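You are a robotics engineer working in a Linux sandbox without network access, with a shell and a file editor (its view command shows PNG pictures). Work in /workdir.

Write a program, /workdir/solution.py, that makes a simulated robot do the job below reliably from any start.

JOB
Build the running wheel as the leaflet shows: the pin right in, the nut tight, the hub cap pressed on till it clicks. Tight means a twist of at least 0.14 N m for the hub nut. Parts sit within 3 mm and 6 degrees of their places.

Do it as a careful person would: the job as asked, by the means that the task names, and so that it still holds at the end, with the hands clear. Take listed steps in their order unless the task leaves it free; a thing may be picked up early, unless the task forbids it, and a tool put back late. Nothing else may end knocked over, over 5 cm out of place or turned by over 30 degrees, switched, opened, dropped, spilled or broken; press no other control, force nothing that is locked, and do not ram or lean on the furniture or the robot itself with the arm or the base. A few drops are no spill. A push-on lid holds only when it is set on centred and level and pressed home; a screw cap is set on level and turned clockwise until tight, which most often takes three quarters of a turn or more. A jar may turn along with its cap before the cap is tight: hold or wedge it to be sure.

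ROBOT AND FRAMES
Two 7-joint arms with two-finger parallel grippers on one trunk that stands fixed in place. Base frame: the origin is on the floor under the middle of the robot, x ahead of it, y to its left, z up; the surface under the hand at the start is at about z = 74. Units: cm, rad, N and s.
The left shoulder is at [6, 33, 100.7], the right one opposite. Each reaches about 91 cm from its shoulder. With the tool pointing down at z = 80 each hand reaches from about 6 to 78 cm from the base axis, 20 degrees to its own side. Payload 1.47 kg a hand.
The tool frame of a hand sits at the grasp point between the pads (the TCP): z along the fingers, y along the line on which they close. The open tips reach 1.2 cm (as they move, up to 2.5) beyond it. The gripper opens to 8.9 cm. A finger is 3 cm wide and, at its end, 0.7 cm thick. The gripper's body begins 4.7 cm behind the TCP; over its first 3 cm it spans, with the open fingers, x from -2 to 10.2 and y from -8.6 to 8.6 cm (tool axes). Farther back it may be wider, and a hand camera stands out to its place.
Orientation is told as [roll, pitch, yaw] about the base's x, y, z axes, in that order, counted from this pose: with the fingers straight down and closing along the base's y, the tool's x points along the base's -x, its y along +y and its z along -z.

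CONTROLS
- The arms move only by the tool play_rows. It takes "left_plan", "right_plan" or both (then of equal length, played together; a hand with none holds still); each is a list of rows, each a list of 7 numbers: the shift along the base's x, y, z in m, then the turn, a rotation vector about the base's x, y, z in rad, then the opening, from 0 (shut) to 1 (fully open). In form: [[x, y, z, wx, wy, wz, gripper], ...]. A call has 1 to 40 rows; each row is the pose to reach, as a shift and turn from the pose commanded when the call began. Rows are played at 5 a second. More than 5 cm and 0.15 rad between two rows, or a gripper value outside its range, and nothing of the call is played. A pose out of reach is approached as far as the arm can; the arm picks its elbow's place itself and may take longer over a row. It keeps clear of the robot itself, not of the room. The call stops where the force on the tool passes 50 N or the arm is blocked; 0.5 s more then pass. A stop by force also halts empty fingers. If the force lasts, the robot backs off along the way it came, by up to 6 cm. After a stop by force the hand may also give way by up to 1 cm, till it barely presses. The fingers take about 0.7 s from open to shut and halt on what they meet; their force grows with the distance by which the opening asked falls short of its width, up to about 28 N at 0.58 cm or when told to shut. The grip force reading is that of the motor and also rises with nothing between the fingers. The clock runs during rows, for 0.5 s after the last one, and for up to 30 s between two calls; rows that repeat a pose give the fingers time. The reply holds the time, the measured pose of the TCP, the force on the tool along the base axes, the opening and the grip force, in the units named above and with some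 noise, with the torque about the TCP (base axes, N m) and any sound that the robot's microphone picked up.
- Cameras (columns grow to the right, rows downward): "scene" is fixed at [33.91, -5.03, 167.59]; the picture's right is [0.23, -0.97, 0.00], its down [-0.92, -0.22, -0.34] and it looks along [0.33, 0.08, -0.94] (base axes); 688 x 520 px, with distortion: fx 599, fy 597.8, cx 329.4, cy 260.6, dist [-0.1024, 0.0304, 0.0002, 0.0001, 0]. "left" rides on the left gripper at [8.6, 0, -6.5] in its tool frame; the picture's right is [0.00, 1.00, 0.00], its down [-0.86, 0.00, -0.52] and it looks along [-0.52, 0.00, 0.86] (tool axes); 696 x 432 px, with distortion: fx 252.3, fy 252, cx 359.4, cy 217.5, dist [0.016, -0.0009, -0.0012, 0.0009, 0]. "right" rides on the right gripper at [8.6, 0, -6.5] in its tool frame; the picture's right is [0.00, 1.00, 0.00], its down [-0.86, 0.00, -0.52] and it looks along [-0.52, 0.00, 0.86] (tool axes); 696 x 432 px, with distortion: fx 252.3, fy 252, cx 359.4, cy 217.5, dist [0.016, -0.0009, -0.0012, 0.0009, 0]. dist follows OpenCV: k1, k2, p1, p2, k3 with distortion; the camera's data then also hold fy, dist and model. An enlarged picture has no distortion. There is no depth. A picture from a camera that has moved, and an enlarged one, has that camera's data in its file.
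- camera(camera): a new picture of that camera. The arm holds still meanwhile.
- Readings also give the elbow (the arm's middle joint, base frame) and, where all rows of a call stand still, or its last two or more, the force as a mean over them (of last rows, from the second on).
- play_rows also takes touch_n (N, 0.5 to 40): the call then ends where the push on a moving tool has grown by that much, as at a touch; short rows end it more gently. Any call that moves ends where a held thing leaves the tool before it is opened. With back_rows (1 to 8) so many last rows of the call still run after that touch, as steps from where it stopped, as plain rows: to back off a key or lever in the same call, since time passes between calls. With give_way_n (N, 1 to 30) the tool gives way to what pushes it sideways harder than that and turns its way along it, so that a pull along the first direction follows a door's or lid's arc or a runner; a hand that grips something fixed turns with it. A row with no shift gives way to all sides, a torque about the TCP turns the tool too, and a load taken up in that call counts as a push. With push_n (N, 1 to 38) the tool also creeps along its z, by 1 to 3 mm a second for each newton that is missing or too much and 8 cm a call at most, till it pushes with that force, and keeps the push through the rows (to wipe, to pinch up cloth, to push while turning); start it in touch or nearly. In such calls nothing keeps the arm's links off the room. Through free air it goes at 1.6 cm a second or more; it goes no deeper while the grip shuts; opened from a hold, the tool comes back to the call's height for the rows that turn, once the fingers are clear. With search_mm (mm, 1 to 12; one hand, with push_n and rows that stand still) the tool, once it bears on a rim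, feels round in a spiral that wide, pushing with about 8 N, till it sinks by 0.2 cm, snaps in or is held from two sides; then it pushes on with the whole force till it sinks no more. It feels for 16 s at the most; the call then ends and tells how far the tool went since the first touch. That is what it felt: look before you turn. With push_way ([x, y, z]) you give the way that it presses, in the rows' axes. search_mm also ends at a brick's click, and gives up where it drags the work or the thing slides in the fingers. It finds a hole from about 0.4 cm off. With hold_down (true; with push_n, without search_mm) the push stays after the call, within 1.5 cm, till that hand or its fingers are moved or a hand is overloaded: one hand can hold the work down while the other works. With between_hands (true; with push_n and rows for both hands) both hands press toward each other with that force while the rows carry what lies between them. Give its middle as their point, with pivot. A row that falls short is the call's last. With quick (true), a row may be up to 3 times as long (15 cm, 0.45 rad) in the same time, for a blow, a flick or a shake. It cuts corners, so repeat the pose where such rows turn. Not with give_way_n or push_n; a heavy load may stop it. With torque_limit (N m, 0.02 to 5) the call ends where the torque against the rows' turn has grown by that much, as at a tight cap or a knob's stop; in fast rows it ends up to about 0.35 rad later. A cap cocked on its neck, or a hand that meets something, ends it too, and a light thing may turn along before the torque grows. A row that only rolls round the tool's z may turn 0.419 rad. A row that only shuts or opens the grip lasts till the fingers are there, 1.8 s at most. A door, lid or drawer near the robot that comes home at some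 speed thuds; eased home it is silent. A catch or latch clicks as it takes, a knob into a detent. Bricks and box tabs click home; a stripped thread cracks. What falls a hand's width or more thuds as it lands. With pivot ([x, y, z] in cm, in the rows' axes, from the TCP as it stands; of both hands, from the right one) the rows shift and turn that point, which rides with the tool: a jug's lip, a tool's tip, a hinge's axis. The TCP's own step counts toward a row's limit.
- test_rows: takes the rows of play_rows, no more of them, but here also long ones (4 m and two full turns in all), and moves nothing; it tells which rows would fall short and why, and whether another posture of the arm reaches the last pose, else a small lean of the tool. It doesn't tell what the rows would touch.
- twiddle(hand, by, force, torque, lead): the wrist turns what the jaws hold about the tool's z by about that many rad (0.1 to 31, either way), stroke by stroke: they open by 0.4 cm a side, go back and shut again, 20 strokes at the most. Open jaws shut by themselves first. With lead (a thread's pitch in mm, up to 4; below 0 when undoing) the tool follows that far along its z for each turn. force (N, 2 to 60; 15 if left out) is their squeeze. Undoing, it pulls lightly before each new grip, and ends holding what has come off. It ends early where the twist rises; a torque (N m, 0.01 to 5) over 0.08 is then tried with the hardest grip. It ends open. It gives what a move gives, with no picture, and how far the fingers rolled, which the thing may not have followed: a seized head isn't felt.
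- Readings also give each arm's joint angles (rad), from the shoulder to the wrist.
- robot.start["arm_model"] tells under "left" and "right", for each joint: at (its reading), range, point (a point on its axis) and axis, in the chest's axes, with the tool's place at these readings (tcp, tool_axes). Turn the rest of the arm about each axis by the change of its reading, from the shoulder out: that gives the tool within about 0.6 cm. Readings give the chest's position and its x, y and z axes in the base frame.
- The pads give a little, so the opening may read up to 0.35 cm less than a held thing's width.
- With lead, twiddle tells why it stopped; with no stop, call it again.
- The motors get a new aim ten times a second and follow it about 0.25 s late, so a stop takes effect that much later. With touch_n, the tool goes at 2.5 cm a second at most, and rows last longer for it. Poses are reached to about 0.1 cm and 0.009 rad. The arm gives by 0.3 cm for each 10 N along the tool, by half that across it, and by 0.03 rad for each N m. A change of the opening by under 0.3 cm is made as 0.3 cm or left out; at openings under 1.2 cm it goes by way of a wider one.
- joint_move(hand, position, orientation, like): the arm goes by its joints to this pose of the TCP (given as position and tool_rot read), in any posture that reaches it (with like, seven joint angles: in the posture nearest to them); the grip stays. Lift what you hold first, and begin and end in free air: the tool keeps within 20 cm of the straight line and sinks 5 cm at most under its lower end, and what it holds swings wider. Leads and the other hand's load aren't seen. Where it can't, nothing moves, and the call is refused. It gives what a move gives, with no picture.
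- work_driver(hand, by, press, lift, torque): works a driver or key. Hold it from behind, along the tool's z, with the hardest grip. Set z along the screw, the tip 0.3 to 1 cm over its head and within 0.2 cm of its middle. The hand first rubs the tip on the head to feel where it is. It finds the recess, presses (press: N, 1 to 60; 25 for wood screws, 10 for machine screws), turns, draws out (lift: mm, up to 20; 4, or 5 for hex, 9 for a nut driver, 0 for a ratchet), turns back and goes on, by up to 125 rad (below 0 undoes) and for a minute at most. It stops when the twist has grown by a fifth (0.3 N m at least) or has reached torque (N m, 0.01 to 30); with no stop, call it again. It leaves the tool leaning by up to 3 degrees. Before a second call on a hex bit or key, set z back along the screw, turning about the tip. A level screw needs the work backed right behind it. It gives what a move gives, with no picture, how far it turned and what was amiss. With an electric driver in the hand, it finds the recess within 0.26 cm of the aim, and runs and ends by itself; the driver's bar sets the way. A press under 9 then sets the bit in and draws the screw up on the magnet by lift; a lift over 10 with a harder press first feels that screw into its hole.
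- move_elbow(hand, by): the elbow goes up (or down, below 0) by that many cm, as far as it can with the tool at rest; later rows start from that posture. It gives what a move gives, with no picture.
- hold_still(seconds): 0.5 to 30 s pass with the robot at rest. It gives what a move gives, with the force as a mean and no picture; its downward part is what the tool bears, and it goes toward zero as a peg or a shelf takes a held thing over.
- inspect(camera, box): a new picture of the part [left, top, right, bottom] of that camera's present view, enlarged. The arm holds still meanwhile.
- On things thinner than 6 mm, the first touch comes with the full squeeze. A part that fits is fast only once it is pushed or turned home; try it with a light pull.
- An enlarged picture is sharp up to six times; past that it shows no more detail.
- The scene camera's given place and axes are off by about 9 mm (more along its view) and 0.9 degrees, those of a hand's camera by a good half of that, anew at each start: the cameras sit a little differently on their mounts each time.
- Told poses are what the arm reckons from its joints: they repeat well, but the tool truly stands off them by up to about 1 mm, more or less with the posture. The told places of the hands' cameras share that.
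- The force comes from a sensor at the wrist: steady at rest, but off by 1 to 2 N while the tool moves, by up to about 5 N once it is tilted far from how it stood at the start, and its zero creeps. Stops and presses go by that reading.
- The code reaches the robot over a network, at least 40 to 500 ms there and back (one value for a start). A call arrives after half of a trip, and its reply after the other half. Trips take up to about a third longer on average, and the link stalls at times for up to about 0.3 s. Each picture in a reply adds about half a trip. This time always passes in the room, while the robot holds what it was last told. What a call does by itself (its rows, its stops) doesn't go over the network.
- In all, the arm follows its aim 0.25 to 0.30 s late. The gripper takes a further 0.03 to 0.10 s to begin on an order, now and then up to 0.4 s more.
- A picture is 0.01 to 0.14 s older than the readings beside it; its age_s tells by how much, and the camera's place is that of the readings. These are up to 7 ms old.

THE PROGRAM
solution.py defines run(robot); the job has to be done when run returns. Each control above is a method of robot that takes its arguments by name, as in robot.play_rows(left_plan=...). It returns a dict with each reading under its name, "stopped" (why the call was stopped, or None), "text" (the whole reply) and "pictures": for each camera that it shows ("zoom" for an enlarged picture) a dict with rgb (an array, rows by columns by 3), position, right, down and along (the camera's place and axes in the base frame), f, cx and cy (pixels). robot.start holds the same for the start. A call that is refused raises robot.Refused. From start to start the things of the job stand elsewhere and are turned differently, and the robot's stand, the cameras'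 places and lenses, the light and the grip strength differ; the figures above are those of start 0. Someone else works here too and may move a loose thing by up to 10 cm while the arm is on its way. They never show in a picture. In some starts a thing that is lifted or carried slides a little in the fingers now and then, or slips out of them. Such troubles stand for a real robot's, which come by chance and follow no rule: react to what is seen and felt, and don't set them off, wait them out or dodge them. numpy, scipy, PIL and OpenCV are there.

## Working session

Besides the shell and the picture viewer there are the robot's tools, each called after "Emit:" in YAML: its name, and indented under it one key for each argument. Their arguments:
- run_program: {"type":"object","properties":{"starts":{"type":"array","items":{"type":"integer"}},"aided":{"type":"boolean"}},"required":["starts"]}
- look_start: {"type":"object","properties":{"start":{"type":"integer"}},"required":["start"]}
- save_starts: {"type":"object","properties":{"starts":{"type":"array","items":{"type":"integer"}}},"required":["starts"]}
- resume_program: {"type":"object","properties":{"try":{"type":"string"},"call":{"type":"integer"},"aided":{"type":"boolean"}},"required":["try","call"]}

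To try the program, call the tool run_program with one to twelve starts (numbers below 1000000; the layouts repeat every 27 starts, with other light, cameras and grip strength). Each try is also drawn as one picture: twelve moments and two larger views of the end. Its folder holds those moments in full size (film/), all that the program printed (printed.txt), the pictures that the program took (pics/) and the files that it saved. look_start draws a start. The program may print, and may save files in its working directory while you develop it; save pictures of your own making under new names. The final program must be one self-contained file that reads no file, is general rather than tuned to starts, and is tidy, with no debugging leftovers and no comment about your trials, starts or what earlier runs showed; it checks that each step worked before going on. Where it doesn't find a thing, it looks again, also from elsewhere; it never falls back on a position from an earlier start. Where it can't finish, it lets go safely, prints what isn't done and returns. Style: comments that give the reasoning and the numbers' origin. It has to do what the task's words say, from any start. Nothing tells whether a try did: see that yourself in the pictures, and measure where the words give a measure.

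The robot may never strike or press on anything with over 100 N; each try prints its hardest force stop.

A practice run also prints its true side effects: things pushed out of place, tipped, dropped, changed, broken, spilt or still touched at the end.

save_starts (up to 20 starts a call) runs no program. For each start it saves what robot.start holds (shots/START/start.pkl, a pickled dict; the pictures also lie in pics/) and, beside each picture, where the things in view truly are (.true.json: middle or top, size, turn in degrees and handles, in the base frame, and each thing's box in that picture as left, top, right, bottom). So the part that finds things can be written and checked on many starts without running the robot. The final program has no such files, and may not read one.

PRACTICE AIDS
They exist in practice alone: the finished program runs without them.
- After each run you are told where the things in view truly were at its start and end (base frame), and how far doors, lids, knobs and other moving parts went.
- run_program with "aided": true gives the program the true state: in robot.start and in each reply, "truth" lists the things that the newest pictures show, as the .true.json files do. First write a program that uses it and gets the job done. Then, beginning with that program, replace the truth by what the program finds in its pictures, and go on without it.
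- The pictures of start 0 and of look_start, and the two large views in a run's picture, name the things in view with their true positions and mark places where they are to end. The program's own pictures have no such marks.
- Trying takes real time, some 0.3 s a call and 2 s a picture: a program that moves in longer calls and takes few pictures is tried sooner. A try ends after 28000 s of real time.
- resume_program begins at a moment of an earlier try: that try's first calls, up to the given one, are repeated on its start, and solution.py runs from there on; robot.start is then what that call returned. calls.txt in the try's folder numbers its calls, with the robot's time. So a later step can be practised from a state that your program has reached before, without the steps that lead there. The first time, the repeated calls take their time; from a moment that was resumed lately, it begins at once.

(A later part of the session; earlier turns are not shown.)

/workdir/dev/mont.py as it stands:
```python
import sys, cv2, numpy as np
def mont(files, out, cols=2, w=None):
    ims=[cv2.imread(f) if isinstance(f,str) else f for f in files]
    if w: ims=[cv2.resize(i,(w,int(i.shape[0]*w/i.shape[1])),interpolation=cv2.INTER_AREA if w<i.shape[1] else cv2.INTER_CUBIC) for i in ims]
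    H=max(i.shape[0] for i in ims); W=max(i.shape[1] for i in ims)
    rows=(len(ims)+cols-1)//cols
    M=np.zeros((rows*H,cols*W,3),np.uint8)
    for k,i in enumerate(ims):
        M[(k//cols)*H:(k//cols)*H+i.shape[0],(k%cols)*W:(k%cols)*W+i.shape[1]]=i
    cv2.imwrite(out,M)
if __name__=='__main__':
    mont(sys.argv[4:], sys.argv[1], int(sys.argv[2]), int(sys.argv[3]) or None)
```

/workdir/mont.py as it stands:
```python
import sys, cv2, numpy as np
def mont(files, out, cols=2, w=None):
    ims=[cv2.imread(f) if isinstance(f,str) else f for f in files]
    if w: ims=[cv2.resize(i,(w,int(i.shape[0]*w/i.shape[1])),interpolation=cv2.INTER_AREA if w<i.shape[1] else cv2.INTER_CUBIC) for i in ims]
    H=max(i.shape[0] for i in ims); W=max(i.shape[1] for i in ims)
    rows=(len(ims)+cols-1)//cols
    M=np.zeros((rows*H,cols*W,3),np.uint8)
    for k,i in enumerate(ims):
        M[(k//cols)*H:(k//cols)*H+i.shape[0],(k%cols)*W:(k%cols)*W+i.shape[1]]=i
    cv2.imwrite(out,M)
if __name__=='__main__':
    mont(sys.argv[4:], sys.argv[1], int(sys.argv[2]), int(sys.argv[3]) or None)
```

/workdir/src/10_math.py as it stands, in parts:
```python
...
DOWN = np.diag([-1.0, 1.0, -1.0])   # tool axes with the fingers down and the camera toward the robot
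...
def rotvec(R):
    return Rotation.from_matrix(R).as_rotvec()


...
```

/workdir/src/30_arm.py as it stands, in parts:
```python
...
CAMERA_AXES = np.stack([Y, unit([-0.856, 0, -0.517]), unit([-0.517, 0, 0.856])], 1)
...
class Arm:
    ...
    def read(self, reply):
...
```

```bash
cd /workdir; cat src/10_math.py src/20_vision.py src/25_shapes.py
```

```text
import cv2
import numpy as np
from scipy.spatial.transform import Rotation

X, Y, Z = np.eye(3)
DOWN = np.diag([-1.0, 1.0, -1.0])   # tool axes with the fingers down and the camera toward the robot
FAR = np.diag([1.0, -1.0, -1.0])    # the same with the camera on the far side: the middle of the wrist's range


class Trouble(Exception):
    """A step did not work out; the caller may try it again."""


def norm(v):
    return float(np.linalg.norm(v))


def unit(v):
    v = np.asarray(v, float)
    return v / np.maximum(np.linalg.norm(v, axis=-1, keepdims=True), 1e-12)


def rotation(vector):
    return cv2.Rodrigues(np.asarray(vector, float))[0]


def turn(axis, degrees):
    return rotation(unit(axis) * np.radians(degrees))


def rotvec(R):
    return Rotation.from_matrix(R).as_rotvec()


def angle(a, b):
    """Degrees between two directions."""
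    return float(np.degrees(np.arccos(np.clip(unit(a) @ unit(b), -1, 1))))


def swing(a, b):
    """The smallest rotation that takes direction a to direction b."""
    return turn(np.cross(a, b) + 1e-9 * np.cross(a, [0.3, 0.5, 0.1]), angle(a, b))


def across(v, axis):
    """The part of v at right angles to axis."""
    return v - unit(axis) * (v @ unit(axis))


def frame(y, z):
    """Axes with this z, and their y as near to the given one as that allows."""
    z = unit(z)
    y = unit(across(np.asarray(y, float), z))
    return np.stack([np.cross(y, z), y, z], 1)


# ---------------------------------------------------------------- pictures and edge fitting

FAINT = 0.07     # the least step in tone, per pixel, that is an edge and not grain


def blur(image, sigma=1.0):
    return cv2.GaussianBlur(image, (0, 0), sigma)


def sample(image, uv):
    uv = np.clip(uv, -9999, 9999).astype(np.float32)
    return cv2.remap(image, uv[..., 0], uv[..., 1], cv2.INTER_LINEAR, borderMode=cv2.BORDER_REPLICATE)


class View:
    """A picture with its camera: place C and axes R (columns: right, down, along)."""

    def __init__(self, picture, C, R, gain=(1, 1, 1)):
        self.rgb = picture["rgb"].astype(np.float32) * np.float32(gain)
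        self.f = np.array([picture["f"], picture.get("fy", picture["f"])])
        self.c = np.array([picture["cx"], picture["cy"]])
        self.dist = np.array(picture.get("dist", np.zeros(5)), float)
        self.C, self.R = C, R
        self.tones = blur(np.sqrt(self.rgb))   # the root lets edges in shadow count as well

    def pixel(self, points):
        q = (np.asarray(points, float) - self.C) @ self.R
        x, y = q[..., 0] / np.maximum(q[..., 2], 0.3), q[..., 1] / np.maximum(q[..., 2], 0.3)
        k1, k2, p1, p2 = self.dist[:4]
        rr = np.minimum(x * x + y * y, 4)
        k = 1 + k1 * rr + k2 * rr * rr
        return np.stack([x * k + 2 * p1 * x * y + p2 * (rr + 2 * x * x),
                         y * k + 2 * p2 * x * y + p1 * (rr + 2 * y * y)], -1) * self.f + self.c

    def shows(self, uv, margin=3):
        rows, columns = self.rgb.shape[:2]
        return ((uv[..., 0] >= margin) & (uv[..., 0] < columns - margin)
                & (uv[..., 1] >= margin) & (uv[..., 1] < rows - margin))

    def ray(self, uv):
        uv = np.asarray(uv, float)
        K = np.array([[self.f[0], 0, self.c[0]], [0, self.f[1], self.c[1]], [0, 0, 1]])
        flat = cv2.undistortPoints(uv.reshape(-1, 1, 2), K, self.dist).reshape(uv.shape)
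        return unit(np.concatenate([flat, np.ones(uv.shape[:-1] + (1,))], -1) @ self.R.T)

    def at_height(self, uv, z):
        ray = self.ray(uv)
        return self.C + ray * ((z - self.C[2]) / np.minimum(ray[..., 2], -1e-3))[..., None]

    def scale(self, point):
        """Pixels to the centimetre at that point."""
        return self.f[0] / max((point - self.C) @ self.R[:, 2], 0.3)


# An outline is an array of samples, each of three points: one on the edge, one a little further
# along it, and one a little toward the inside of the thing.

def segment(a, b, inside, n=20):
    a, b = np.array(a, float), np.array(b, float)
    points = a + np.linspace(0, 1, n)[:, None] * (b - a)
    return np.stack([points, points + 0.01 * unit(b - a), points + 0.01 * np.array(inside, float)], 1)


def arc(centre, axis, radius, start=(0.3, 0.5, 0.1), half=np.pi, n=40, hole=False):
    """Part of a circle, reaching `half` to either side of the direction `start`."""
    first = unit(across(np.array(start, float), axis))
    t = (np.arange(n)[:, None] + 0.5) / n * 2 * half - half
    out = np.cos(t) * first + np.sin(t) * np.cross(unit(axis), first)
    points = centre + radius * out
    return np.stack([points, points + 0.01 * np.cross(axis, out), points + (0.01 if hole else -0.01) * out], 1)


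def outward(view, outline):
    """The samples' pixels and the outward normals there."""
    uv = view.pixel(outline)
    along = unit(uv[:, 1] - uv[:, 0])
    normal = np.stack([along[:, 1], -along[:, 0]], 1)
    normal *= np.where(((uv[:, 2] - uv[:, 0]) * normal).sum(1) > 0, -1, 1)[:, None]
    return uv[:, 0], normal


def strength(change):
    """In a colour picture any change is an edge; in a score picture only a drop going outward."""
    return np.linalg.norm(change, axis=2) if change.ndim == 3 else np.maximum(change, 0)


def nearest_edges(image, uv, normal, reach):
    """For each sample, the best edge within `reach` pixels along its normal, and that edge's strength."""
    steps = np.arange(-reach - 1, reach + 2)
    along = normal[:, ::-1] * [1.5, -1.5]      # averaging along the edge quiets the grain
    profile = sum(sample(image, (uv + k * along)[:, None] + normal[:, None] * steps[:, None]) for k in (-1, 0, 1))
    slope, steps = strength(profile[:, :-2] - profile[:, 2:]) / 6, steps[1:-1]
    peak = np.zeros(slope.shape, bool)
    peak[:, 1:-1] = (slope[:, 1:-1] >= slope[:, :-2]) & (slope[:, 1:-1] > slope[:, 2:])
    j = np.clip(np.argmax(peak * np.sqrt(slope) * np.exp(-0.8 * (steps / reach) ** 2), 1), 1, 2 * reach - 1)
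    i = np.arange(len(uv))
    a, b, c = slope[i, j - 1], slope[i, j], slope[i, j + 1]
    offset = steps[j] + np.clip(0.5 * (a - c) / np.minimum(a - 2 * b + c, -1e-9), -1, 1)
    return uv + normal * offset[:, None], b * peak[i, j]


def best_shift(image, uv, normal, reach):
    """The shift in pixels that lays an outline on the most edge."""
    step = max(1, int(reach) // 16)
    shifts = np.stack(np.meshgrid(*[np.arange(-reach, reach + 1, step)] * 2), -1).reshape(-1, 2)
    soft, spots = blur(image, 0.7 * step), uv[None] + shifts[:, None]
    slope = strength(sample(soft, spots - (0.7 * step + 0.7) * normal) - sample(soft, spots + (0.7 * step + 0.7) * normal))
    return shifts[np.argmax(np.sqrt(np.minimum(slope / (np.percentile(slope, 97) + 1e-6), 1)).sum(1))]


def locate(views, edges, pose, slack, axes=np.eye(3), sweep=0, reaches=(12, 7, 4, 3), image=None):
    """Fit a rigid thing to the edges in some views. edges(view, p, R) is its outline at a pose. slack tells
    how far the true pose may be from the given one: cm along `axes`, then degrees about them. With sweep,
    each view is first searched that many cm around. Returns the pose, and the share of the outline that
    lies on an edge in the picture."""
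    sigma, x = np.r_[slack[:3], np.radians(slack[3:])] + 1e-5, np.zeros(6)
    images = [view.tones if image is None else image(view) for view in views]

    def posed(x):
        return pose[0] + axes @ x[:3], rotation(axes @ x[3:]) @ pose[1]

    for reach in [0] * bool(sweep) + list(reaches):
        (p, R), aims = posed(x), []
        for view, picture in zip(views, images):
            outline = edges(view, p, R)
            uv, normal = outward(view, outline)
            if reach:
                found, power = nearest_edges(picture, uv, normal, reach)
                weight = np.minimum(power / max(0.4 * np.median(power), FAINT), 1) ** 2
            else:
                found, weight = uv + best_shift(picture, uv, normal, round(sweep * view.scale(p))), 1
            aims.append(((outline[:, 0] - p) @ R, found, normal, weight * view.shows(uv), view.shows(uv)))
        weight, shown = [np.concatenate([aim[k] for aim in aims]) for k in (3, 4)]

        def misses(x):
            p, R = posed(x)
            return np.concatenate([((view.pixel(p + points @ R.T) - found) * normal).sum(1)
                                   for view, (points, found, normal, _, _) in zip(views, aims)])

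        for _ in range(3):
            miss = misses(x)
            J = np.stack([(misses(x + 1e-4 * step) - miss) / 1e-4 for step in np.eye(6)], 1)
            # Cauchy weights; neighbouring samples err alike, so five of them count as one.
            W = 0.2 * weight / ((max(0.6, reach / 5) if reach else 10) ** 2 + miss ** 2)
            x = x - np.linalg.solve(J.T @ (J * W[:, None]) + np.diag(sigma ** -2.0), J.T @ (W * miss) + x / sigma ** 2)
    share = np.sum((np.abs(misses(x)) < 1.5) & (weight > 0.5)) / max(shown.sum(), 0.6 * len(shown))
    dbg_fit(views, edges, posed(x), share)  #DBG
    return posed(x), float(share)


# ---------------------------------------------------------------- the parts' shapes

class Turned:
    """A part that is round about its z. `corners` are (radius, height) from its bottom up; `marks` are
    (radius, height) of circles on its two faces, such as the hole. Sizes are from enlarged pictures."""

    def __init__(self, name, corners, marks):
        self.name, self.corners, self.marks = name, np.array(corners, float), marks
        self.radius, self.height = self.corners.max(0)

    def edges(self, view, p, R):
        axis, toward, lines = R[:, 2], view.C - p, []
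        along, aside = toward @ axis, max(norm(across(toward, axis)), 1e-6)
        first = unit(across(toward, axis) + 1e-6 * R[:, 0])

        def facing(normal, r, h):
            """How far to either side of the camera's direction a surface faces it."""
            if abs(normal[0]) < 1e-6:
                return np.pi * (normal[1] * (along - h) > 0.12 * aside)
            return np.arccos(np.clip((r - normal[1] * (along - h) / normal[0]) / aside, -1, 1))

        normals = [(0, -1), *(np.diff(self.corners, axis=0)[:, ::-1] * [1, -1]), (0, 1)]
        for k, (r, h) in enumerate(self.corners):
            half = max(facing(normals[k], r, h), facing(normals[k + 1], r, h))
            if half:
                lines.append(arc(p + h * axis, axis, r, first, half, 4 + int(15 * r * half)))
        for (r, h), (r2, h2), normal in zip(self.corners, self.corners[1:], normals[1:]):
            half = facing(normal, r, h)
            for side in (-1, 1) if 0 < half < np.pi else ():
                out = np.cos(half) * first + side * np.sin(half) * np.cross(axis, first)
                ends = p + h * axis + r * out, p + h2 * axis + r2 * out
                lines.append(segment(*ends, -out, 2 + int(7 * (h2 - h) * aside / norm(toward))))
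        for r, h in self.marks:
            if facing((0, 1 if h else -1), r, h):
                lines.append(arc(p + h * axis, axis, r, first, np.pi, int(20 + 30 * r), hole=True))
        return np.concatenate(lines)


def ring(name, radius, height, *marks):
    return Turned(name, [(radius, 0), (radius, height)], [(r, h) for r in marks for h in (0, height)])


WASHER = ring("washer", 1.29, 0.4, 0.425)
SPACER = ring("spacer", 0.795, 1.2, 0.425)
BEARING = ring("bearing", 1.095, 0.7, 0.425, 0.615, 0.903)
NUT = ring("nut", 1.43, 1.4, 0.42)
CAP = Turned("cap", [(0.895, 0), (0.895, 1.3), (0.45, 1.6)], [(0.42, 0)])
```

```bash
cd /workdir; cat src/30_arm.py dev/dbg.py dev/lib.py build.py
```

```text
# ---------------------------------------------------------------- one arm and its camera

OPEN = 8.88          # cm, the full opening
CAMERA_AT = np.array([8.6, 0.0, -6.5])                       # as built, in the tool frame
CAMERA_AXES = np.stack([Y, unit([-0.856, 0, -0.517]), unit([-0.517, 0, 0.856])], 1)


def finger_outline(side):
    """Edges of one fully open finger against the room, in the tool frame (measured in hand pictures)."""
    pad, back = side * 4.42, side * 5.07
    return np.concatenate([segment([-1.47, pad, 0.43], [-1.47, pad, -2.2], X, 30),
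                           segment([-0.9, pad, 1.13], [0.9, pad, 1.13], -Z, 20),
                           segment([1.6, back, 0.63], [1.6, back, -0.37], -side * Y, 15),
                           segment([1.4, back - side * 0.15, 1.18], [1.4, back - side * 0.4, 1.18], -Z, 6)])


class Arm:
    def __init__(self, robot, side):
        self.robot, self.side = robot, side
        self.mirror = 1 if side == "right" else -1
        model, chest = robot.start["arm_model"][side], np.array(robot.start["chest axes"]).T
        origin = np.array(robot.start["chest position"])
        self.zero, self.limits = np.array(model["at"]), np.array(model["range"])
        self.points = np.array(model["point"]) @ chest.T + origin
        self.axes = unit(np.array(model["axis"]) @ chest.T)
        self.tool = (chest @ model["tcp"] + origin,
                     Rotation.from_matrix(chest @ np.array(model["tool_axes"]).T).as_matrix())
        self.lens = robot.start["pictures"][side]
        self.lens = View(self.lens, np.zeros(3), np.eye(3))
        self.camera_at, self.camera_axes, self.gain = CAMERA_AT, CAMERA_AXES, np.ones(3)
        self.read(robot.start)
        self.grip = self.opening

    def read(self, reply):
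        side = self.side
        self.p = np.array(reply[side + "_position"], float)
        self.R = Rotation.from_euler("xyz", reply[side + "_tool_rot"]).as_matrix() @ DOWN
        self.q = np.array(reply[side + "_joint angles"], float)
        self.opening = reply[side + "_opening"]
        self.force = np.array(reply.get(side + "_mean force", reply[side + "_wrist_force"]), float)
        self.torque = np.array(reply[side + "_torque"], float)
        self.at_rest = False
        dbg_reply(self, reply)  #DBG
        return reply

    # Kinematics, from the arm model.

    def forward(self, q):
        R, t, points, axes = np.eye(3), np.zeros(3), [], []
        for point, axis, change in zip(self.points, self.axes, q - self.zero):
            points.append(R @ point + t)
            axes.append(R @ axis)
            step = rotation(axis * change)
            R, t = R @ step, t + R @ (point - step @ point)
        return R @ self.tool[0] + t, R @ self.tool[1], np.array(points), np.array(axes)

    def solve(self, p, R, q):
        """Joint angles for a pose, found from the guess q, with the elbow kept up; None if out of reach."""
        q = np.array(q, float)
        for k in range(60):
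            here, turned, points, axes = self.forward(q)
            error = np.r_[(p - here) / 30, rotvec(R @ turned.T)]
            J = np.vstack([np.cross(axes, here - points).T / 30, axes.T])
            inverse = J.T @ np.linalg.inv(J @ J.T + 1e-4 * np.eye(6))
            elbow = -0.7 * q[2] * np.eye(7)[2] * (k < 45)
            step = inverse @ error + elbow - inverse @ (J @ elbow)
            q = np.clip(q + step * min(1, 0.4 / (np.abs(step).max() + 1e-9)),
                        self.limits[:, 0] + 0.08, self.limits[:, 1] - 0.08)
            if np.abs(step).max() < 2e-3 and norm(error) < 1e-3:
                break
        # An elbow straighter than 0.6 rad leaves no reach in hand for small corrections.
        return q if norm(error) < 2e-3 and q[3] > 0.6 else None

    def posture(self, p, R):
        """An elbow-up posture for a pose, with the wrist joint above the line of the tool."""
        flange = p - 24.7 * R[:, 2] - self.points[0]
        bearing = self.mirror * np.arctan2(flange[1], flange[0])
        best = None
        wrists = ((0, 1.1), (-1.2, 0.8), (1.2, 0.8), (-2.2, 1.2), (2.2, 1.2))
        for fifth, sixth in wrists if R[2, 2] > -0.9 else wrists[:1]:
            q = np.array([bearing, 0.5, 0, 1.7, fifth, sixth, 0])
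            _, turned, _, axes = self.forward(q)
            q[6] = rotvec(R @ (swing(turned[:, 2], R[:, 2]) @ turned).T) @ R[:, 2] * (axes[6] @ turned[:, 2])
            q = self.solve(p, R, q)
            if q is not None:
                cost = abs(q[2]) + 0.2 * abs(q[4]) + 2 * max(0, -q[5] - 0.3) + max(0, abs(q[6]) - 2.7)
                if best is None or cost < best[0]:
                    best = cost, q
        return None if best is None or best[0] > 1.2 else best[1]

    # Moves.

    def play(self, rows, **options):
        return self.read(self.robot.play_rows(**{self.side + "_plan": rows}, **options))

    def row(self, shift=np.zeros(3), spin=np.zeros(3)):
        return [*map(float, shift / 100), *map(float, spin), float(np.clip(self.grip / OPEN, 0, 1))]

    def move(self, p, R=None, step=3.5, rest=0, **options):
        """Straight to a pose, `step` cm a row, then `rest` rows of standing still."""
        while True:
            shift, spin = np.array(p) - self.p, rotvec((self.R if R is None else R) @ self.R.T)
            n = int(max(1, np.ceil(norm(shift) / step), np.ceil(norm(spin) / 0.13)))
            rows = [self.row(shift * k / n, spin * k / n) for k in range(1, n + 1)] + [self.row(shift, spin)] * rest
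            reply = self.play(rows[:40], **options)
            if reply["stopped"] or n <= 40:
                return reply

    def settle(self, p, R=None, within=0.04, tries=3, **options):
        """Move, then correct the millimetre of play in the joints by the readings."""
        for _ in range(tries):
            reply = self.move(p, R, **options)
            if reply["stopped"] or norm(self.p - p) < within:
                break
        return reply

    def jaws(self, opening, rows=1):
        self.grip = opening
        return self.play([self.row()] * rows)

    def joints_to(self, p, R, q=None):
        q = self.posture(p, R) if q is None else q
        if q is None:
            raise Trouble("the %s arm does not reach %s" % (self.side, np.round(p)))
        orientation = Rotation.from_matrix(R @ DOWN).as_euler("xyz")
        return self.read(self.robot.joint_move(hand=self.side, position=list(map(float, p)),
                                               orientation=list(map(float, orientation)), like=list(map(float, q))))

    def feel(self, seconds=0.5):
        self.read(self.robot.hold_still(seconds=seconds))
        self.at_rest = True
        return self.force

    # Pictures. Their pose comes from the tool's readings and the calibrated mount.

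    def eye(self, p=None, R=None):
        p, R = (self.p, self.R) if p is None else (p, R)
        return p + R @ self.camera_at, R @ self.camera_axes

    def enlarge(self, box):
        if not self.at_rest:
            self.feel()     # the arm creeps a few tenths of a millimetre just after a move
        picture = self.robot.inspect(camera=self.side, box=[int(b) for b in box])["pictures"]["zoom"]
        view = View(picture, *self.eye(), self.gain)
        dbg_view(self, view)  #DBG
        return view

    def zoom(self, point, size):
        """An enlarged picture, `size` cm high at that point; six times is the most that stays sharp."""
        self.lens.C, self.lens.R = self.eye()
        whole = np.array(self.lens.rgb.shape[1::-1])
        half = whole / 2 * np.clip(size * self.lens.scale(point) / whole[1], 1 / 6, 0.95)
        middle = np.clip(self.lens.pixel(point), half, whole - half)
        return self.enlarge(np.r_[middle - half, middle + half])

    def calibrate(self):
        """The camera sits up to about a centimetre off its nominal mount. The open fingers are the one
        thing in view whose place in the tool frame is known, so the mount is fitted to their edges."""
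        views = [self.enlarge(box) for box in ([130, 240, 310, 432], [410, 240, 590, 432])]
        for view in views:
            view.C, view.R = np.zeros(3), np.eye(3)

        def edges(view, p, R):
            return p + (finger_outline(1 if view is views[1] else -1) - CAMERA_AT) @ CAMERA_AXES @ R.T

        (p, R), share = locate(views, edges, (np.zeros(3), np.eye(3)), [0.5] * 3 + [0.3] * 3, sweep=1.4,
                               reaches=(25, 14, 8, 5, 3), image=lambda view: -view.tones.max(2))
        if share > 0.6:
            self.camera_axes = CAMERA_AXES @ R.T
            self.camera_at = CAMERA_AT - self.camera_axes @ p
        dbg(self.side, 'cal', self.camera_at - CAMERA_AT, np.degrees(rotvec(self.camera_axes @ CAMERA_AXES.T)), share)  #DBG
        return share > 0.6


# ---- dev hooks
import pickle, os, sys, time, traceback, warnings
warnings.filterwarnings('ignore')
np.set_printoptions(precision=2, suppress=True, linewidth=200)
DBG=dict(n=0,on=True,truth=None,calls=0,log=None,views=[])
def dbg(*a):
    s=' '.join(('%.2f'%x if isinstance(x,float) else str(x)) for x in a)
    if DBG.get('echo'): print(s)
    else:
        with open('log.txt','a') as f: f.write('[%s] %s\n'%(DBG.get('rob') and DBG['rob'].n,s))
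def dbg_reply(arm,r):
    if 'truth' in r: DBG['truth']=r['truth']
    if DBG.get('rob') is None: return
    t=[l for l in r['text'].split('\n') if not l.startswith(('left_','right_','chest','time','left joints','right joints','stops so'))]
    with open('moves.txt','a') as f: f.write('[%d] %.1f %s p%s z%s y%s op %.2f F%s T%s q%s el%s %s\n'%(DBG['rob'].n,r['time'],arm.side[0],arm.p,arm.R[:,2],arm.R[:,1],arm.opening,arm.force,arm.torque,arm.q,r[arm.side+'_elbow'],' | '.join(t)))
def dbg_view(arm,v):
    if DBG.get('rob') is None: return
    v.n=DBG['rob'].n
    pickle.dump(dict(side=arm.side,p=arm.p,R=arm.R,op=arm.opening,C=v.C,Rc=v.R,f=v.f,c=v.c,dist=v.dist,gain=arm.gain),open('v%03d.pkl'%v.n,'wb'))
def dbg_draw(parts,gamma=.7):
    ims={}
    for view,image,E in parts:
        if view not in ims: ims[view]=np.ascontiguousarray((255*np.clip(view.rgb[...,::-1]/255,0,1)**gamma).astype(np.uint8))
        for u in view.pixel(E[:,0]): cv2.circle(ims[view],tuple(np.round(np.clip(u,-9999,9999)*8).astype(int)),9,(255,0,255),-1,cv2.LINE_AA,3)
    return ims
def dbg_fit(views,edges,pose,share):
    parts=[(v,None,edges(v,*pose)) for v in views]
    DBG['last']=parts
    if DBG.get('rob') is None: return
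    for v,im in dbg_draw(parts).items():
        n=getattr(v,'n',0)
        if share>=DBG.setdefault('best',{}).get(n,-1):
            DBG['best'][n]=share
            cv2.putText(im,'%d %.2f'%(n,share),(5,22),0,.7,(0,255,255),2); cv2.imwrite('f%03d.jpg'%n,im)
class Counted:
    def __init__(s,robot,n=0): s._r=robot; s.n=n; s.start=robot.start; s.Refused=robot.Refused; DBG['rob']=s
    def __getattr__(s,k):
        f=getattr(s._r,k)
        def g(**kw):
            s.n+=1; return f(**kw)
        return g
def truth(name): return [t for t in DBG['truth'] if t['name']==name]
def load_view(d,n):
    import glob
    m=pickle.load(open('%s/v%03d.pkl'%(d,n),'rb')); k=sorted(glob.glob(d+'/v*.pkl'),key=lambda s:int(s.split('/v')[-1][:-4])); ps=sorted(glob.glob(d+'/pics/*_zoom.png'),key=lambda s:int(s.split('/')[-1].split('_')[0])); f=ps[k.index('%s/v%03d.pkl'%(d,n))-len(k)]
    v=View(dict(rgb=cv2.imread(f)[...,::-1],f=m['f'][0],fy=m['f'][1],cx=m['c'][0],cy=m['c'][1],dist=m['dist']),m['C'],m['Rc'],m['gain']); v.m=m; v.n=n
    return v
import glob as _g
exec(''.join(open(f).read() for f in sorted(_g.glob('/workdir/src/*.py')))+open('/workdir/dev/dbg.py').read())
DBG['echo']=True
from mont import mont
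import sys,glob,re
src=''.join(open(f).read() for f in sorted(glob.glob('/workdir/src/*.py')))
if sys.argv[1]=='final':
    out=''.join(l for l in src.splitlines(True) if not l.rstrip().endswith('#DBG'))
else:
    out=src+open('/workdir/dev/dbg.py').read()+''.join(open(a).read() if a.endswith('.py') else a+'\n' for a in sys.argv[1:])
open('/workdir/solution.py','w').write(out)
```

```bash
cd /workdir; cat dev/e4.py dev/ex.py dev/e2.py; ls runs/020_start32 | head -60 | tr '\n' ' '; ls runs/020_start32/pics | head -50 | tr '\n' ' '; ls shots | tr '\n' ' '; python3 - <<'E'
import pickle,glob
for s in sorted(glob.glob('shots/*/start.pkl'),key=lambda s:int(s.split('/')[1])):
    d=pickle.load(open(s,'rb'))
    print(s.split('/')[1],[(k,round(d['pictures'][k]['f']),round(d['pictures'][k]['cx']),round(d['pictures'][k]['cy']),d['pictures'][k]['rgb'].shape[:2]) for k in ('left','right')])
E
```

```text
def vantage(h,point,d,theta,leans):
    point=np.array(point,float); o=point-h.points[0]; az=np.degrees(np.arctan2(o[1],o[0]))
    for lean in leans:
        R=turn(Z,az*lean/40)@turn(Y,-lean)@FAR; way=R@turn(Y,-theta)@Z; p=point-way*d-R@h.camera_at
        q=h.posture(p,R)
        if q is not None: h.joints_to(p,R,q); return True
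def run(robot):
    robot=Counted(robot); R=Arm(robot,'right'); L=Arm(robot,'left'); T=list(robot.start['truth'])
    R.joints_to([45,-10,100],DOWN); L.joints_to([45,25,100],DOWN); R.calibrate(); L.calibrate()
    R.joints_to([42,-20,102],FAR); L.joints_to([42,30,102],FAR); meta=[]
    for h,pt in ((L,(47,26)),(L,(72,26)),(L,None),(R,(47,-16)),(R,(72,-16))):
        if pt is None: L.joints_to([40,42,102],FAR); continue
        vantage(h,[*pt,75],36,15,(15,25,35)); v=h.zoom(np.array([*pt,75.]),32); meta.append((v.n,'survey',None))
    R.joints_to([38,-22,105],FAR); T+=robot.camera(camera='scene')['truth']; seen=[]
    for t in T:
        if not any(k in t['name'] for k in ('washer','bearing','nut','cap','spacer','pin','upright','foot','drum')) or t['name'] in seen: continue
        seen.append(t['name']); c=np.array(t['centre']); big=any(k in t['name'] for k in ('upright','foot','drum'))
        h=L if c[1]>15 else R
        if vantage(h,c,30 if big else 22,24,(10,20,30,40)):
            v=h.zoom(c,22 if big else 11 if 'pin' in t['name'] else 6); meta.append((v.n,t['name'],t))
        if h is L: L.joints_to([40,42,102],FAR)
    pickle.dump((meta,T),open('meta.pkl','wb'))
FAR=turn(Z,180)@DOWN
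LEVEL=turn(Y,-90)@FAR
def tr(robot,*names):
    r=robot.camera(camera='scene'); DBG['truth']=r['truth']
    for t in r['truth']:
        if any(n in t['name'] for n in names): dbg('   T',t['name'],t.get('centre'),t.get('yaw'),t.get('tilt'),t.get('foot_top_z'))
def setup(robot,n):
    S=pickle.load(open('/workdir/shots/0/start.pkl','rb'))
    if 'arm_model' not in robot.start: robot.start['arm_model']=S['arm_model']
    robot.start['pictures']=S['pictures']
    robot=Counted(robot,n); return robot,Arm(robot,'right'),Arm(robot,'left')
B=np.array([63,9.3,0])
def ring(robot,R,name,c,z0,z1,d,tipx,seat,axle,grab=0.0):
    """c: xy centre, z0..z1 bottom/top, d diameter; seat: x of the part's front face when home"""
    p=np.array([c[0],c[1],z0+grab+2.5])
    R.joints_to(p+[0,0,10],FAR); R.jaws(d+1.2); R.settle(p,FAR,step=2); R.jaws(0,2)
    front=R.R.T@(np.array([c[0],c[1],z0])-R.p); front[1]=0
    R.move(R.p+[0,0,2],step=.5); R.move(R.p+[0,0,10])
    at=lambda x: np.array([x,axle[0],axle[1]])-LEVEL@front
    R.joints_to(at(tipx-8),LEVEL); R.move(at(tipx-1.5),LEVEL); R.move(at(tipx-.4),LEVEL,step=.3); R.zoom(np.array([tipx,*axle]),5)
    return at
FAR=turn(Z,180)@DOWN
def tr(robot,*names):
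    r=robot.camera(camera='scene'); DBG['truth']=r['truth']
    for t in r['truth']:
        if any(n in t['name'] for n in names): dbg('   T',t['name'],t.get('centre'),t.get('yaw'),t.get('tilt'),t.get('foot_top_z'))
def run(robot):
    robot=Counted(robot); R=Arm(robot,'right'); L=Arm(robot,'left')
    B=np.array(truth('running wheel work board')[0]['centre'])*[1,1,0]
    R.joints_to([45,-10,100],DOWN); L.joints_to([45,25,100],DOWN); L.joints_to([45,38,105],FAR)
    lean=10; Rp=turn(Y,-lean)@FAR
    tip=B+[-6.6+9.4,-13.5,76.45]; p=tip-2.45*Rp[:,2]
    R.grip=6; R.joints_to(p+[0,0,10],Rp); R.jaws(6)
    R.settle(p,Rp,step=2); R.jaws(0,2)
    foot=R.R.T@(B+[-6.6,-13.5,76.6]-R.p); Rin=R.R.T@turn(Y,90)
    R.move(R.p+[0,0,12]); tr(robot,'upright','foot')
    Rl=Rin.T; goal=B+[5,0,79.3]-Rl@foot
    R.joints_to(goal+[-5,-5,10],Rl); R.move(goal+[0,0,3],Rl); R.settle(goal+[0,0,.6],Rl); R.look(); tr(robot,'upright','foot')
    for k in range(4):
        R.move(goal+[0,0,-.85*(k+1)],Rl,step=.3,rest=2,touch_n=10)
    tr(robot,'upright','foot')
    R.jaws(6,2); R.move(R.p+[-10,0,3]); tr(robot,'upright','foot'); R.look()
    top=B+[5.2,0,90.8]
    L.joints_to(top+[-5,5,10],FAR); L.jaws(6); L.move(top+[0,0,5],FAR); L.look(); L.settle(top,FAR); L.jaws(0,2); tr(robot,'upright','foot')
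    L.move(L.p-[0,0,3],step=.3,rest=2,touch_n=20); tr(robot,'upright','foot'); R.look()
calls.txt f004.jpg f005.jpg f007.jpg f008.jpg film film.png log.txt meta.pkl moves.txt pics printed.txt solution.py v004.pkl v005.pkl v007.pkl v008.pkl v013.pkl v016.pkl v020.pkl v023.pkl v028.pkl v031.pkl v034.pkl v037.pkl v040.pkl v043.pkl v047.pkl v050.pkl v053.pkl 000_left.json 000_left.png 000_right.json 000_right.png 000_scene.json 000_scene.png 004_zoom.json 004_zoom.png 005_zoom.json 005_zoom.png 008_zoom.json 008_zoom.png 009_zoom.json 009_zoom.png 015_zoom.json 015_zoom.png 019_zoom.json 019_zoom.png 023_zoom.json 023_zoom.png 027_zoom.json 027_zoom.png 029_scene.json 029_scene.png 032_zoom.json 032_zoom.png 036_zoom.json 036_zoom.png 039_zoom.json 039_zoom.png 043_zoom.json 043_zoom.png 046_zoom.json 046_zoom.png 050_zoom.json 050_zoom.png 055_zoom.json 055_zoom.png 058_zoom.json 058_zoom.png 062_zoom.json 062_zoom.png 0 1 10 11 12 13 14 15 16 17 18 19 2 20 21 22 23 24 25 26 3 4 5 6 7 8 9 0 [('left', 252, 359, 218, (432, 696)), ('right', 252, 359, 218, (432, 696))]
1 [('left', 252, 359, 218, (432, 696)), ('right', 252, 359, 218, (432, 696))]
2 [('left', 252, 359, 218, (432, 696)), ('right', 252, 359, 218, (432, 696))]
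3 [('left', 252, 359, 218, (432, 696)), ('right', 252, 359, 218, (432, 696))]
4 [('left', 252, 359, 218, (432, 696)), ('right', 252, 359, 218, (432, 696))]
5 [('left', 252, 359, 218, (432, 696)), ('right', 252, 359, 218, (432, 696))]
6 [('left', 252, 359, 218, (432, 696)), ('right', 252, 359, 218, (432, 696))]
7 [('left', 252, 359, 218, (432, 696)), ('right', 252, 359, 218, (432, 696))]
8 [('left', 252, 359, 218, (432, 696)), ('right', 252, 359, 218, (432, 696))]
9 [('left', 252, 359, 218, (432, 696)), ('right', 252, 359, 218, (432, 696))]
10 [('left', 252, 359, 218, (432, 696)), ('right', 252, 359, 218, (432, 696))]
11 [('left', 252, 359, 218, (432, 696)), ('right', 252, 359, 218, (432, 696))]
12 [('left', 252, 359, 218, (432, 696)), ('right', 252, 359, 218, (432, 696))]
13 [('left', 252, 359, 218, (432, 696)), ('right', 252, 359, 218, (432, 696))]
14 [('left', 252, 359, 218, (432, 696)), ('right', 252, 359, 218, (432, 696))]
15 [('left', 252, 359, 218, (432, 696)), ('right', 252, 359, 218, (432, 696))]
16 [('left', 252, 359, 218, (432, 696)), ('right', 252, 359, 218, (432, 696))]
17 [('left', 252, 359, 218, (432, 696)), ('right', 252, 359, 218, (432, 696))]
18 [('left', 252, 359, 218, (432, 696)), ('right', 252, 359, 218, (432, 696))]
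19 [('left', 252, 359, 218, (432, 696)), ('right', 252, 359, 218, (432, 696))]
20 [('left', 252, 359, 218, (432, 696)), ('right', 252, 359, 218, (432, 696))]
21 [('left', 252, 359, 218, (432, 696)), ('right', 252, 359, 218, (432, 696))]
22 [('left', 252, 359, 218, (432, 696)), ('right', 252, 359, 218, (432, 696))]
23 [('left', 252, 359, 218, (432, 696)), ('right', 252, 359, 218, (432, 696))]
24 [('left', 252, 359, 218, (432, 696)), ('right', 252, 359, 218, (432, 696))]
25 [('left', 252, 359, 218, (432, 696)), ('right', 252, 359, 218, (432, 696))]
26 [('left', 252, 359, 218, (432, 696)), ('right', 252, 359, 218, (432, 696))]
```

Emit:
save_starts:
  starts: [27,32,41,42,43,53,1001,1002,1003,1004,1005,1006,1007,1008,1009,1010,1011,1012,1013,1014]

```text
shots/27: start.pkl, pics/000_scene.true.json, pics/000_right.true.json, pics/000_left.true.json
shots/32: start.pkl, pics/000_scene.true.json, pics/000_right.true.json, pics/000_left.true.json
shots/41: start.pkl, pics/000_scene.true.json, pics/000_right.true.json, pics/000_left.true.json
shots/42: start.pkl, pics/000_scene.true.json, pics/000_right.true.json, pics/000_left.true.json
shots/43: start.pkl, pics/000_scene.true.json, pics/000_right.true.json, pics/000_left.true.json
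shots/53: start.pkl, pics/000_scene.true.json, pics/000_right.true.json, pics/000_left.true.json
shots/1001: start.pkl, pics/000_scene.true.json, pics/000_right.true.json, pics/000_left.true.json
shots/1002: start.pkl, pics/000_scene.true.json, pics/000_right.true.json, pics/000_left.true.json
shots/1003: start.pkl, pics/000_scene.true.json, pics/000_right.true.json, pics/000_left.true.json
shots/1004: start.pkl, pics/000_scene.true.json, pics/000_right.true.json, pics/000_left.true.json
shots/1005: start.pkl, pics/000_scene.true.json, pics/000_right.true.json, pics/000_left.true.json
shots/1006: start.pkl, pics/000_scene.true.json, pics/000_right.true.json, pics/000_left.true.json
shots/1007: start.pkl, pics/000_scene.true.json, pics/000_right.true.json, pics/000_left.true.json
shots/1008: start.pkl, pics/000_scene.true.json, pics/000_right.true.json, pics/000_left.true.json
shots/1009: start.pkl, pics/000_scene.true.json, pics/000_right.true.json, pics/000_left.true.json
shots/1010: start.pkl, pics/000_scene.true.json, pics/000_right.true.json, pics/000_left.true.json
shots/1011: start.pkl, pics/000_scene.true.json, pics/000_right.true.json, pics/000_left.true.json
shots/1012: start.pkl, pics/000_scene.true.json, pics/000_right.true.json, pics/000_left.true.json
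shots/1013: start.pkl, pics/000_scene.true.json, pics/000_right.true.json, pics/000_left.true.json
shots/1014: start.pkl, pics/000_scene.true.json, pics/000_right.true.json, pics/000_left.true.json
```

```bash
cd /workdir; python3 - <<'E'
import pickle,glob,numpy as np
from mont import mont
fs=[]
for s in sorted(glob.glob('shots/*/start.pkl'),key=lambda s:int(s.split('/')[1])):
    n=int(s.split('/')[1])
    if n<27 and n>0: continue
    d=pickle.load(open(s,'rb'))
    print(n,[(k,round(d['pictures'][k]['f']),round(d['pictures'][k]['cx']),round(d['pictures'][k]['cy']),d['pictures'][k]['rgb'].shape[:2],np.round(d['pictures'][k].get('dist',[0])[0],3)) for k in ('left','right','scene')])
    fs+=['shots/%d/pics/000_right.png'%n]
mont(fs[:16],'v/a.png',4,450)
print({k:v for k,v in d['pictures']['left'].items() if k!='rgb'})
E
```

```text
0 [('left', 252, 359, 218, (432, 696), np.float64(0.016)), ('right', 252, 359, 218, (432, 696), np.float64(0.016)), ('scene', 599, 329, 261, (520, 688), np.float64(-0.102))]
27 [('left', 252, 359, 218, (432, 696), np.float64(0.016)), ('right', 252, 359, 218, (432, 696), np.float64(0.016)), ('scene', 558, 329, 261, (520, 688), np.float64(-0.102))]
32 [('left', 252, 359, 218, (432, 696), np.float64(0.016)), ('right', 252, 359, 218, (432, 696), np.float64(0.016)), ('scene', 631, 329, 261, (520, 688), np.float64(-0.102))]
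41 [('left', 252, 359, 218, (432, 696), np.float64(0.016)), ('right', 252, 359, 218, (432, 696), np.float64(0.016)), ('scene', 541, 329, 261, (520, 688), np.float64(-0.102))]
42 [('left', 252, 359, 218, (432, 696), np.float64(0.016)), ('right', 252, 359, 218, (432, 696), np.float64(0.016)), ('scene', 647, 329, 261, (520, 688), np.float64(-0.102))]
43 [('left', 252, 359, 218, (432, 696), np.float64(0.016)), ('right', 252, 359, 218, (432, 696), np.float64(0.016)), ('scene', 608, 329, 261, (520, 688), np.float64(-0.102))]
53 [('left', 252, 359, 218, (432, 696), np.float64(0.016)), ('right', 252, 359, 218, (432, 696), np.float64(0.016)), ('scene', 628, 329, 261, (520, 688), np.float64(-0.102))]
1001 [('left', 252, 359, 218, (432, 696), np.float64(0.016)), ('right', 252, 359, 218, (432, 696), np.float64(0.016)), ('scene', 647, 329, 261, (520, 688), np.float64(-0.102))]
1002 [('left', 252, 359, 218, (432, 696), np.float64(0.016)), ('right', 252, 359, 218, (432, 696), np.float64(0.016)), ('scene', 647, 329, 261, (520, 688), np.float64(-0.102))]
1003 [('left', 252, 359, 218, (432, 696), np.float64(0.016)), ('right', 252, 359, 218, (432, 696), np.float64(0.016)), ('scene', 647, 329, 261, (520, 688), np.float64(-0.102))]
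1004 [('left', 252, 359, 218, (432, 696), np.float64(0.016)), ('right', 252, 359, 218, (432, 696), np.float64(0.016)), ('scene', 647, 329, 261, (520, 688), np.float64(-0.102))]
1005 [('left', 252, 359, 218, (432, 696), np.float64(0.016)), ('right', 252, 359, 218, (432, 696), np.float64(0.016)), ('scene', 647, 329, 261, (520, 688), np.float64(-0.102))]
1006 [('left', 252, 359, 218, (432, 696), np.float64(0.016)), ('right', 252, 359, 218, (432, 696), np.float64(0.016)), ('scene', 624, 329, 261, (520, 688), np.float64(-0.102))]
1007 [('left', 252, 359, 218, (432, 696), np.float64(0.016)), ('right', 252, 359, 218, (432, 696), np.float64(0.016)), ('scene', 647, 329, 261, (520, 688), np.float64(-0.102))]
1008 [('left', 252, 359, 218, (432, 696), np.float64(0.016)), ('right', 252, 359, 218, (432, 696), np.float64(0.016)), ('scene', 647, 329, 261, (520, 688), np.float64(-0.102))]
1009 [('left', 252, 359, 218, (432, 696), np.float64(0.016)), ('right', 252, 359, 218, (432, 696), np.float64(0.016)), ('scene', 598, 329, 261, (520, 688), np.float64(-0.102))]
1010 [('left', 252, 359, 218, (432, 696), np.float64(0.016)), ('right', 252, 359, 218, (432, 696), np.float64(0.016)), ('scene', 647, 329, 261, (520, 688), np.float64(-0.102))]
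1011 [('left', 252, 359, 218, (432, 696), np.float64(0.016)), ('right', 252, 359, 218, (432, 696), np.float64(0.016)), ('scene', 647, 329, 261, (520, 688), np.float64(-0.102))]
1012 [('left', 252, 359, 218, (432, 696), np.float64(0.016)), ('right', 252, 359, 218, (432, 696), np.float64(0.016)), ('scene', 647, 329, 261, (520, 688), np.float64(-0.102))]
1013 [('left', 252, 359, 218, (432, 696), np.float64(0.016)), ('right', 252, 359, 218, (432, 696), np.float64(0.016)), ('scene', 619, 329, 261, (520, 688), np.float64(-0.102))]
1014 [('left', 252, 359, 218, (432, 696), np.float64(0.016)), ('right', 252, 359, 218, (432, 696), np.float64(0.016)), ('scene', 564, 329, 261, (520, 688), np.float64(-0.102))]
{'position': array([ 34.8 ,  16.43, 112.18]), 'right': array([-5.1e-03,  1.0e+00,  2.0e-04]), 'down': array([0.8567, 0.0043, 0.5159]), 'along': array([ 0.5159,  0.0027, -0.8567]), 'f': 252.3, 'cx': 359.4, 'cy': 217.5, 'fy': 252.0, 'dist': array([ 0.016 , -0.0009, -0.0012,  0.0009,  0.    ]), 'model': 'radial', 'age_s': 0.044}
```

View /workdir/v/a.png

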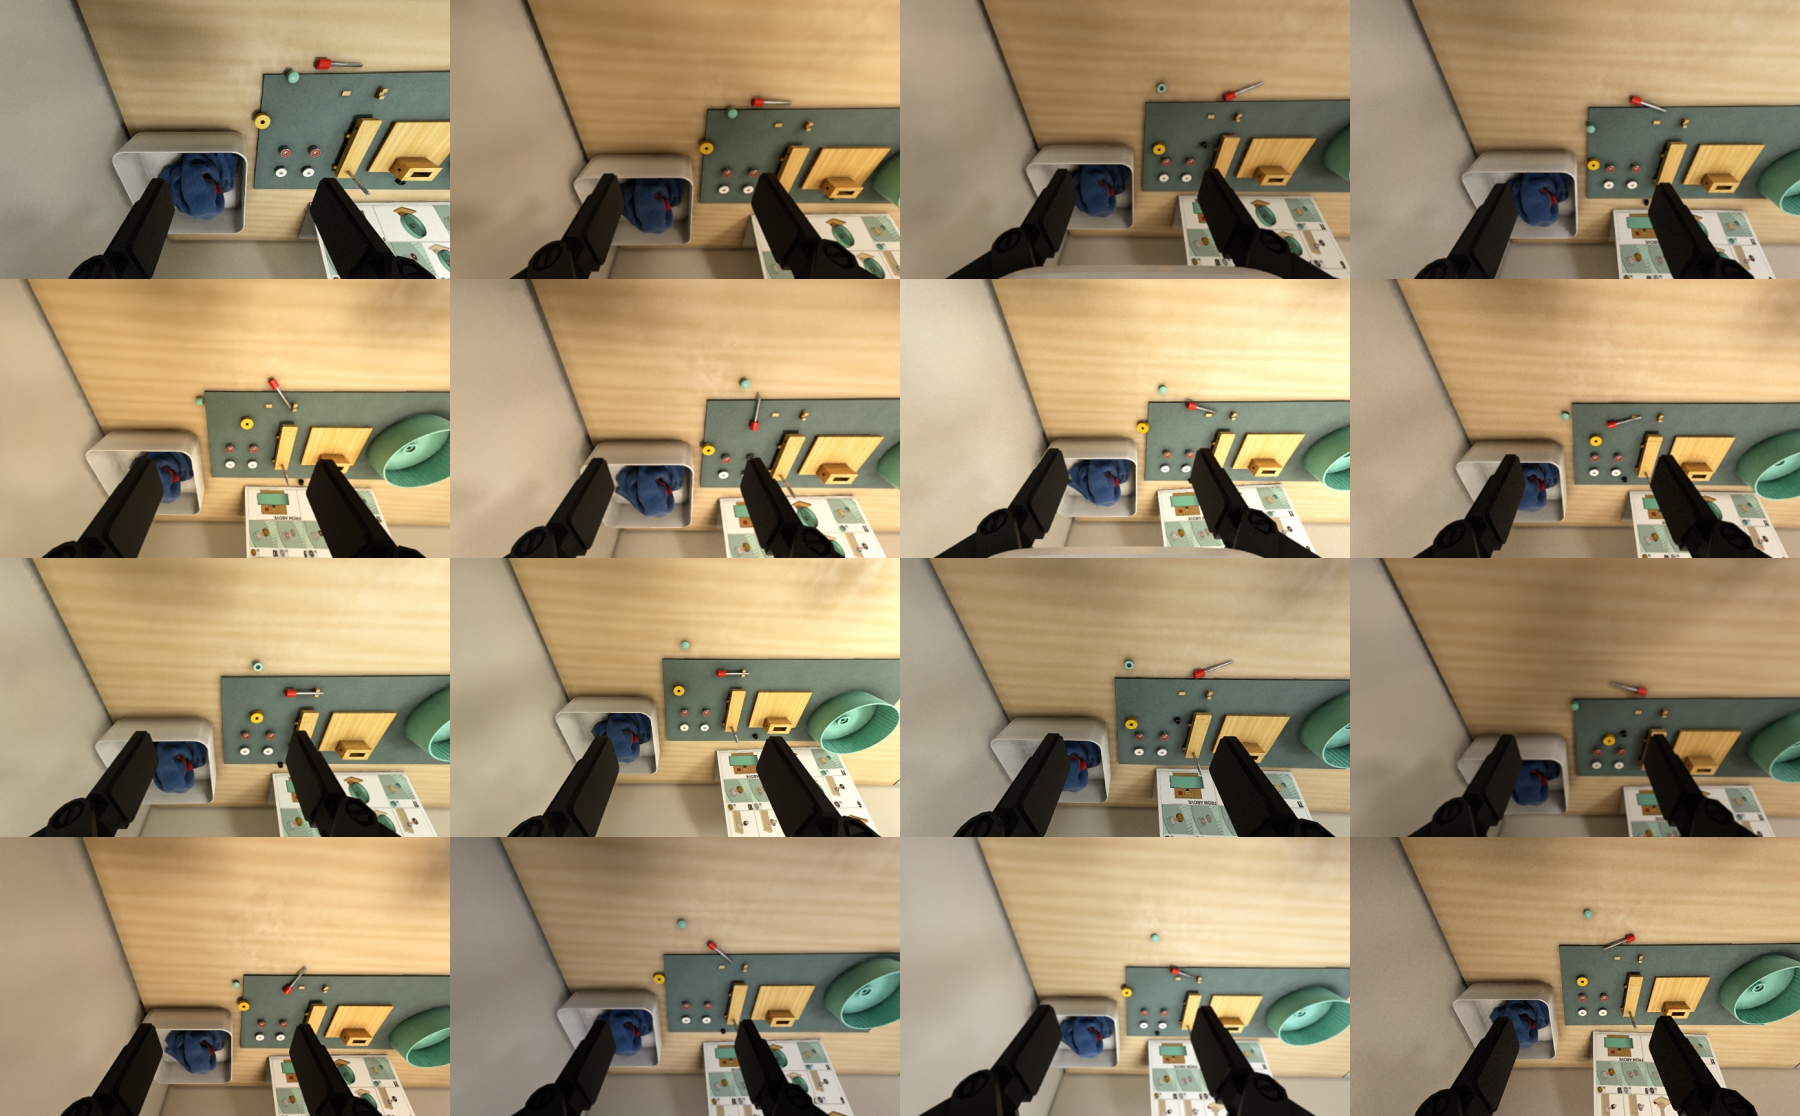

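```bash
cd /workdir; cat > dev/t.py <<'E'
exec(open('/workdir/dev/lib.py').read())
import glob
for s in sorted(glob.glob('shots/*/start.pkl'),key=lambda s:int(s.split('/')[1])):
    n=int(s.split('/')[1])
    if n<27 and n>3: continue
    d=pickle.load(open(s,'rb')); o=[]
    for side in ('right','left'):
        p=np.array(d[side+'_position']); R=Rotation.from_euler("xyz", d[side + "_tool_rot"]).as_matrix() @ DOWN
        pic=d['pictures'][side]; Rc=np.stack([pic['right'],pic['down'],pic['along']],1)
        o+=[R.T@(pic['position']-p),np.degrees(rotvec(R.T@Rc@CAMERA_AXES.T))]
    print(n,*o,d['chest position'])
E
python3 dev/t.py
```

```text
0 [ 8.71 -0.07 -6.41] [-0.04  0.11 -0.01] [ 8.72  0.07 -6.43] [-0.05 -0.01  0.09] [-0.0, 0.01, 100.7]
1 [ 8.66  0.12 -6.47] [-0.   -0.07  0.07] [ 8.35  0.05 -6.18] [ 0.02 -0.05  0.05] [-0.01, 0.0, 100.71]
2 [ 8.5   0.05 -6.46] [-0.03  0.01  0.09] [ 8.57 -0.09 -6.43] [-0.    0.06  0.11] [0.01, 0.02, 100.69]
3 [ 8.71 -0.02 -6.46] [-0.01 -0.06  0.01] [ 8.67  0.06 -6.44] [-0.06 -0.04 -0.04] [0.01, 0.01, 100.68]
27 [ 8.53 -0.08 -6.44] [ 0.03 -0.02 -0.  ] [ 8.67 -0.13 -6.39] [ 0.01 -0.03  0.01] [-0.01, 0.0, 100.7]
32 [ 8.58 -0.05 -6.44] [-0.    0.03 -0.07] [ 8.6  -0.05 -6.29] [ 0.01  0.06 -0.09] [-0.0, -0.01, 100.7]
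41 [ 8.7  -0.06 -6.47] [0.05 0.07 0.01] [ 8.73  0.06 -6.45] [-0.03  0.07  0.02] [0.01, -0.02, 100.69]
42 [ 8.73 -0.03 -6.47] [-0.05  0.01 -0.07] [ 8.68  0.11 -6.45] [-0.01  0.03 -0.08] [-0.0, 0.0, 100.69]
43 [ 8.6  -0.02 -6.48] [0.13 0.   0.06] [ 8.69 -0.05 -6.42] [0.11 0.02 0.05] [-0.01, -0.01, 100.7]
53 [ 8.53 -0.02 -6.46] [-0.01  0.07 -0.05] [ 8.62 -0.09 -6.41] [ 0.06 -0.   -0.06] [-0.01, 0.0, 100.71]
1001 [ 8.53 -0.11 -6.43] [ 0.01  0.01 -0.06] [ 8.67 -0.12 -6.43] [-0.    0.11 -0.02] [0.01, 0.01, 100.69]
1002 [ 8.75  0.   -6.47] [-0.04 -0.03  0.03] [ 8.62  0.07 -6.41] [ 0.03  0.02 -0.02] [0.0, 0.0, 100.69]
1003 [ 8.55 -0.04 -6.47] [0.02 0.03 0.02] [ 8.63 -0.11 -6.4 ] [0.08 0.07 0.09] [0.01, -0.02, 100.69]
1004 [ 8.62 -0.07 -6.46] [ 0.05 -0.03  0.04] [ 8.72 -0.03 -6.43] [0.07 0.   0.04] [-0.01, 0.0, 100.71]
1005 [ 8.55 -0.03 -6.47] [ 0.01 -0.01  0.03] [ 8.66 -0.12 -6.43] [-0.06 -0.07 -0.06] [0.0, -0.01, 100.69]
1006 [ 8.53  0.04 -6.46] [-0.04 -0.11  0.03] [ 8.59 -0.09 -6.4 ] [-0.03 -0.09  0.06] [0.0, -0.0, 100.69]
1007 [ 8.74  0.04 -6.47] [ 0.07  0.06 -0.03] [ 8.65  0.09 -6.41] [-0.   -0.01 -0.06] [0.0, -0.01, 100.7]
1008 [ 8.56 -0.11 -6.45] [-0.    0.06 -0.04] [ 8.73 -0.08 -6.42] [ 0.08  0.07 -0.02] [-0.01, -0.0, 100.69]
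1009 [ 8.63 -0.14 -6.46] [-0.06  0.01  0.02] [ 8.74 -0.03 -6.4 ] [-0.07  0.03 -0.07] [-0.01, -0.0, 100.72]
1010 [ 8.49 -0.01 -6.42] [ 0.04 -0.05  0.01] [ 8.63 -0.11 -6.38] [ 0.02 -0.06  0.01] [-0.01, 0.02, 100.7]
1011 [ 8.63 -0.09 -6.44] [ 0.11 -0.14  0.07] [ 8.72  0.   -6.41] [ 0.05 -0.03  0.08] [0.01, -0.01, 100.71]
1012 [ 8.54 -0.04 -6.5 ] [ 0.09  0.08 -0.05] [ 8.69 -0.08 -6.37] [ 0.01  0.07 -0.07] [0.0, -0.01, 100.7]
1013 [ 8.68  0.05 -6.46] [ 0.05  0.05 -0.  ] [ 8.58  0.09 -6.44] [ 0.04 -0.02 -0.03] [-0.0, 0.01, 100.69]
1014 [ 8.66  0.15 -6.46] [ 0.02 -0.08 -0.06] [ 8.48  0.07 -6.4 ] [-0.01 -0.04 -0.12] [0.0, -0.0, 100.69]
```

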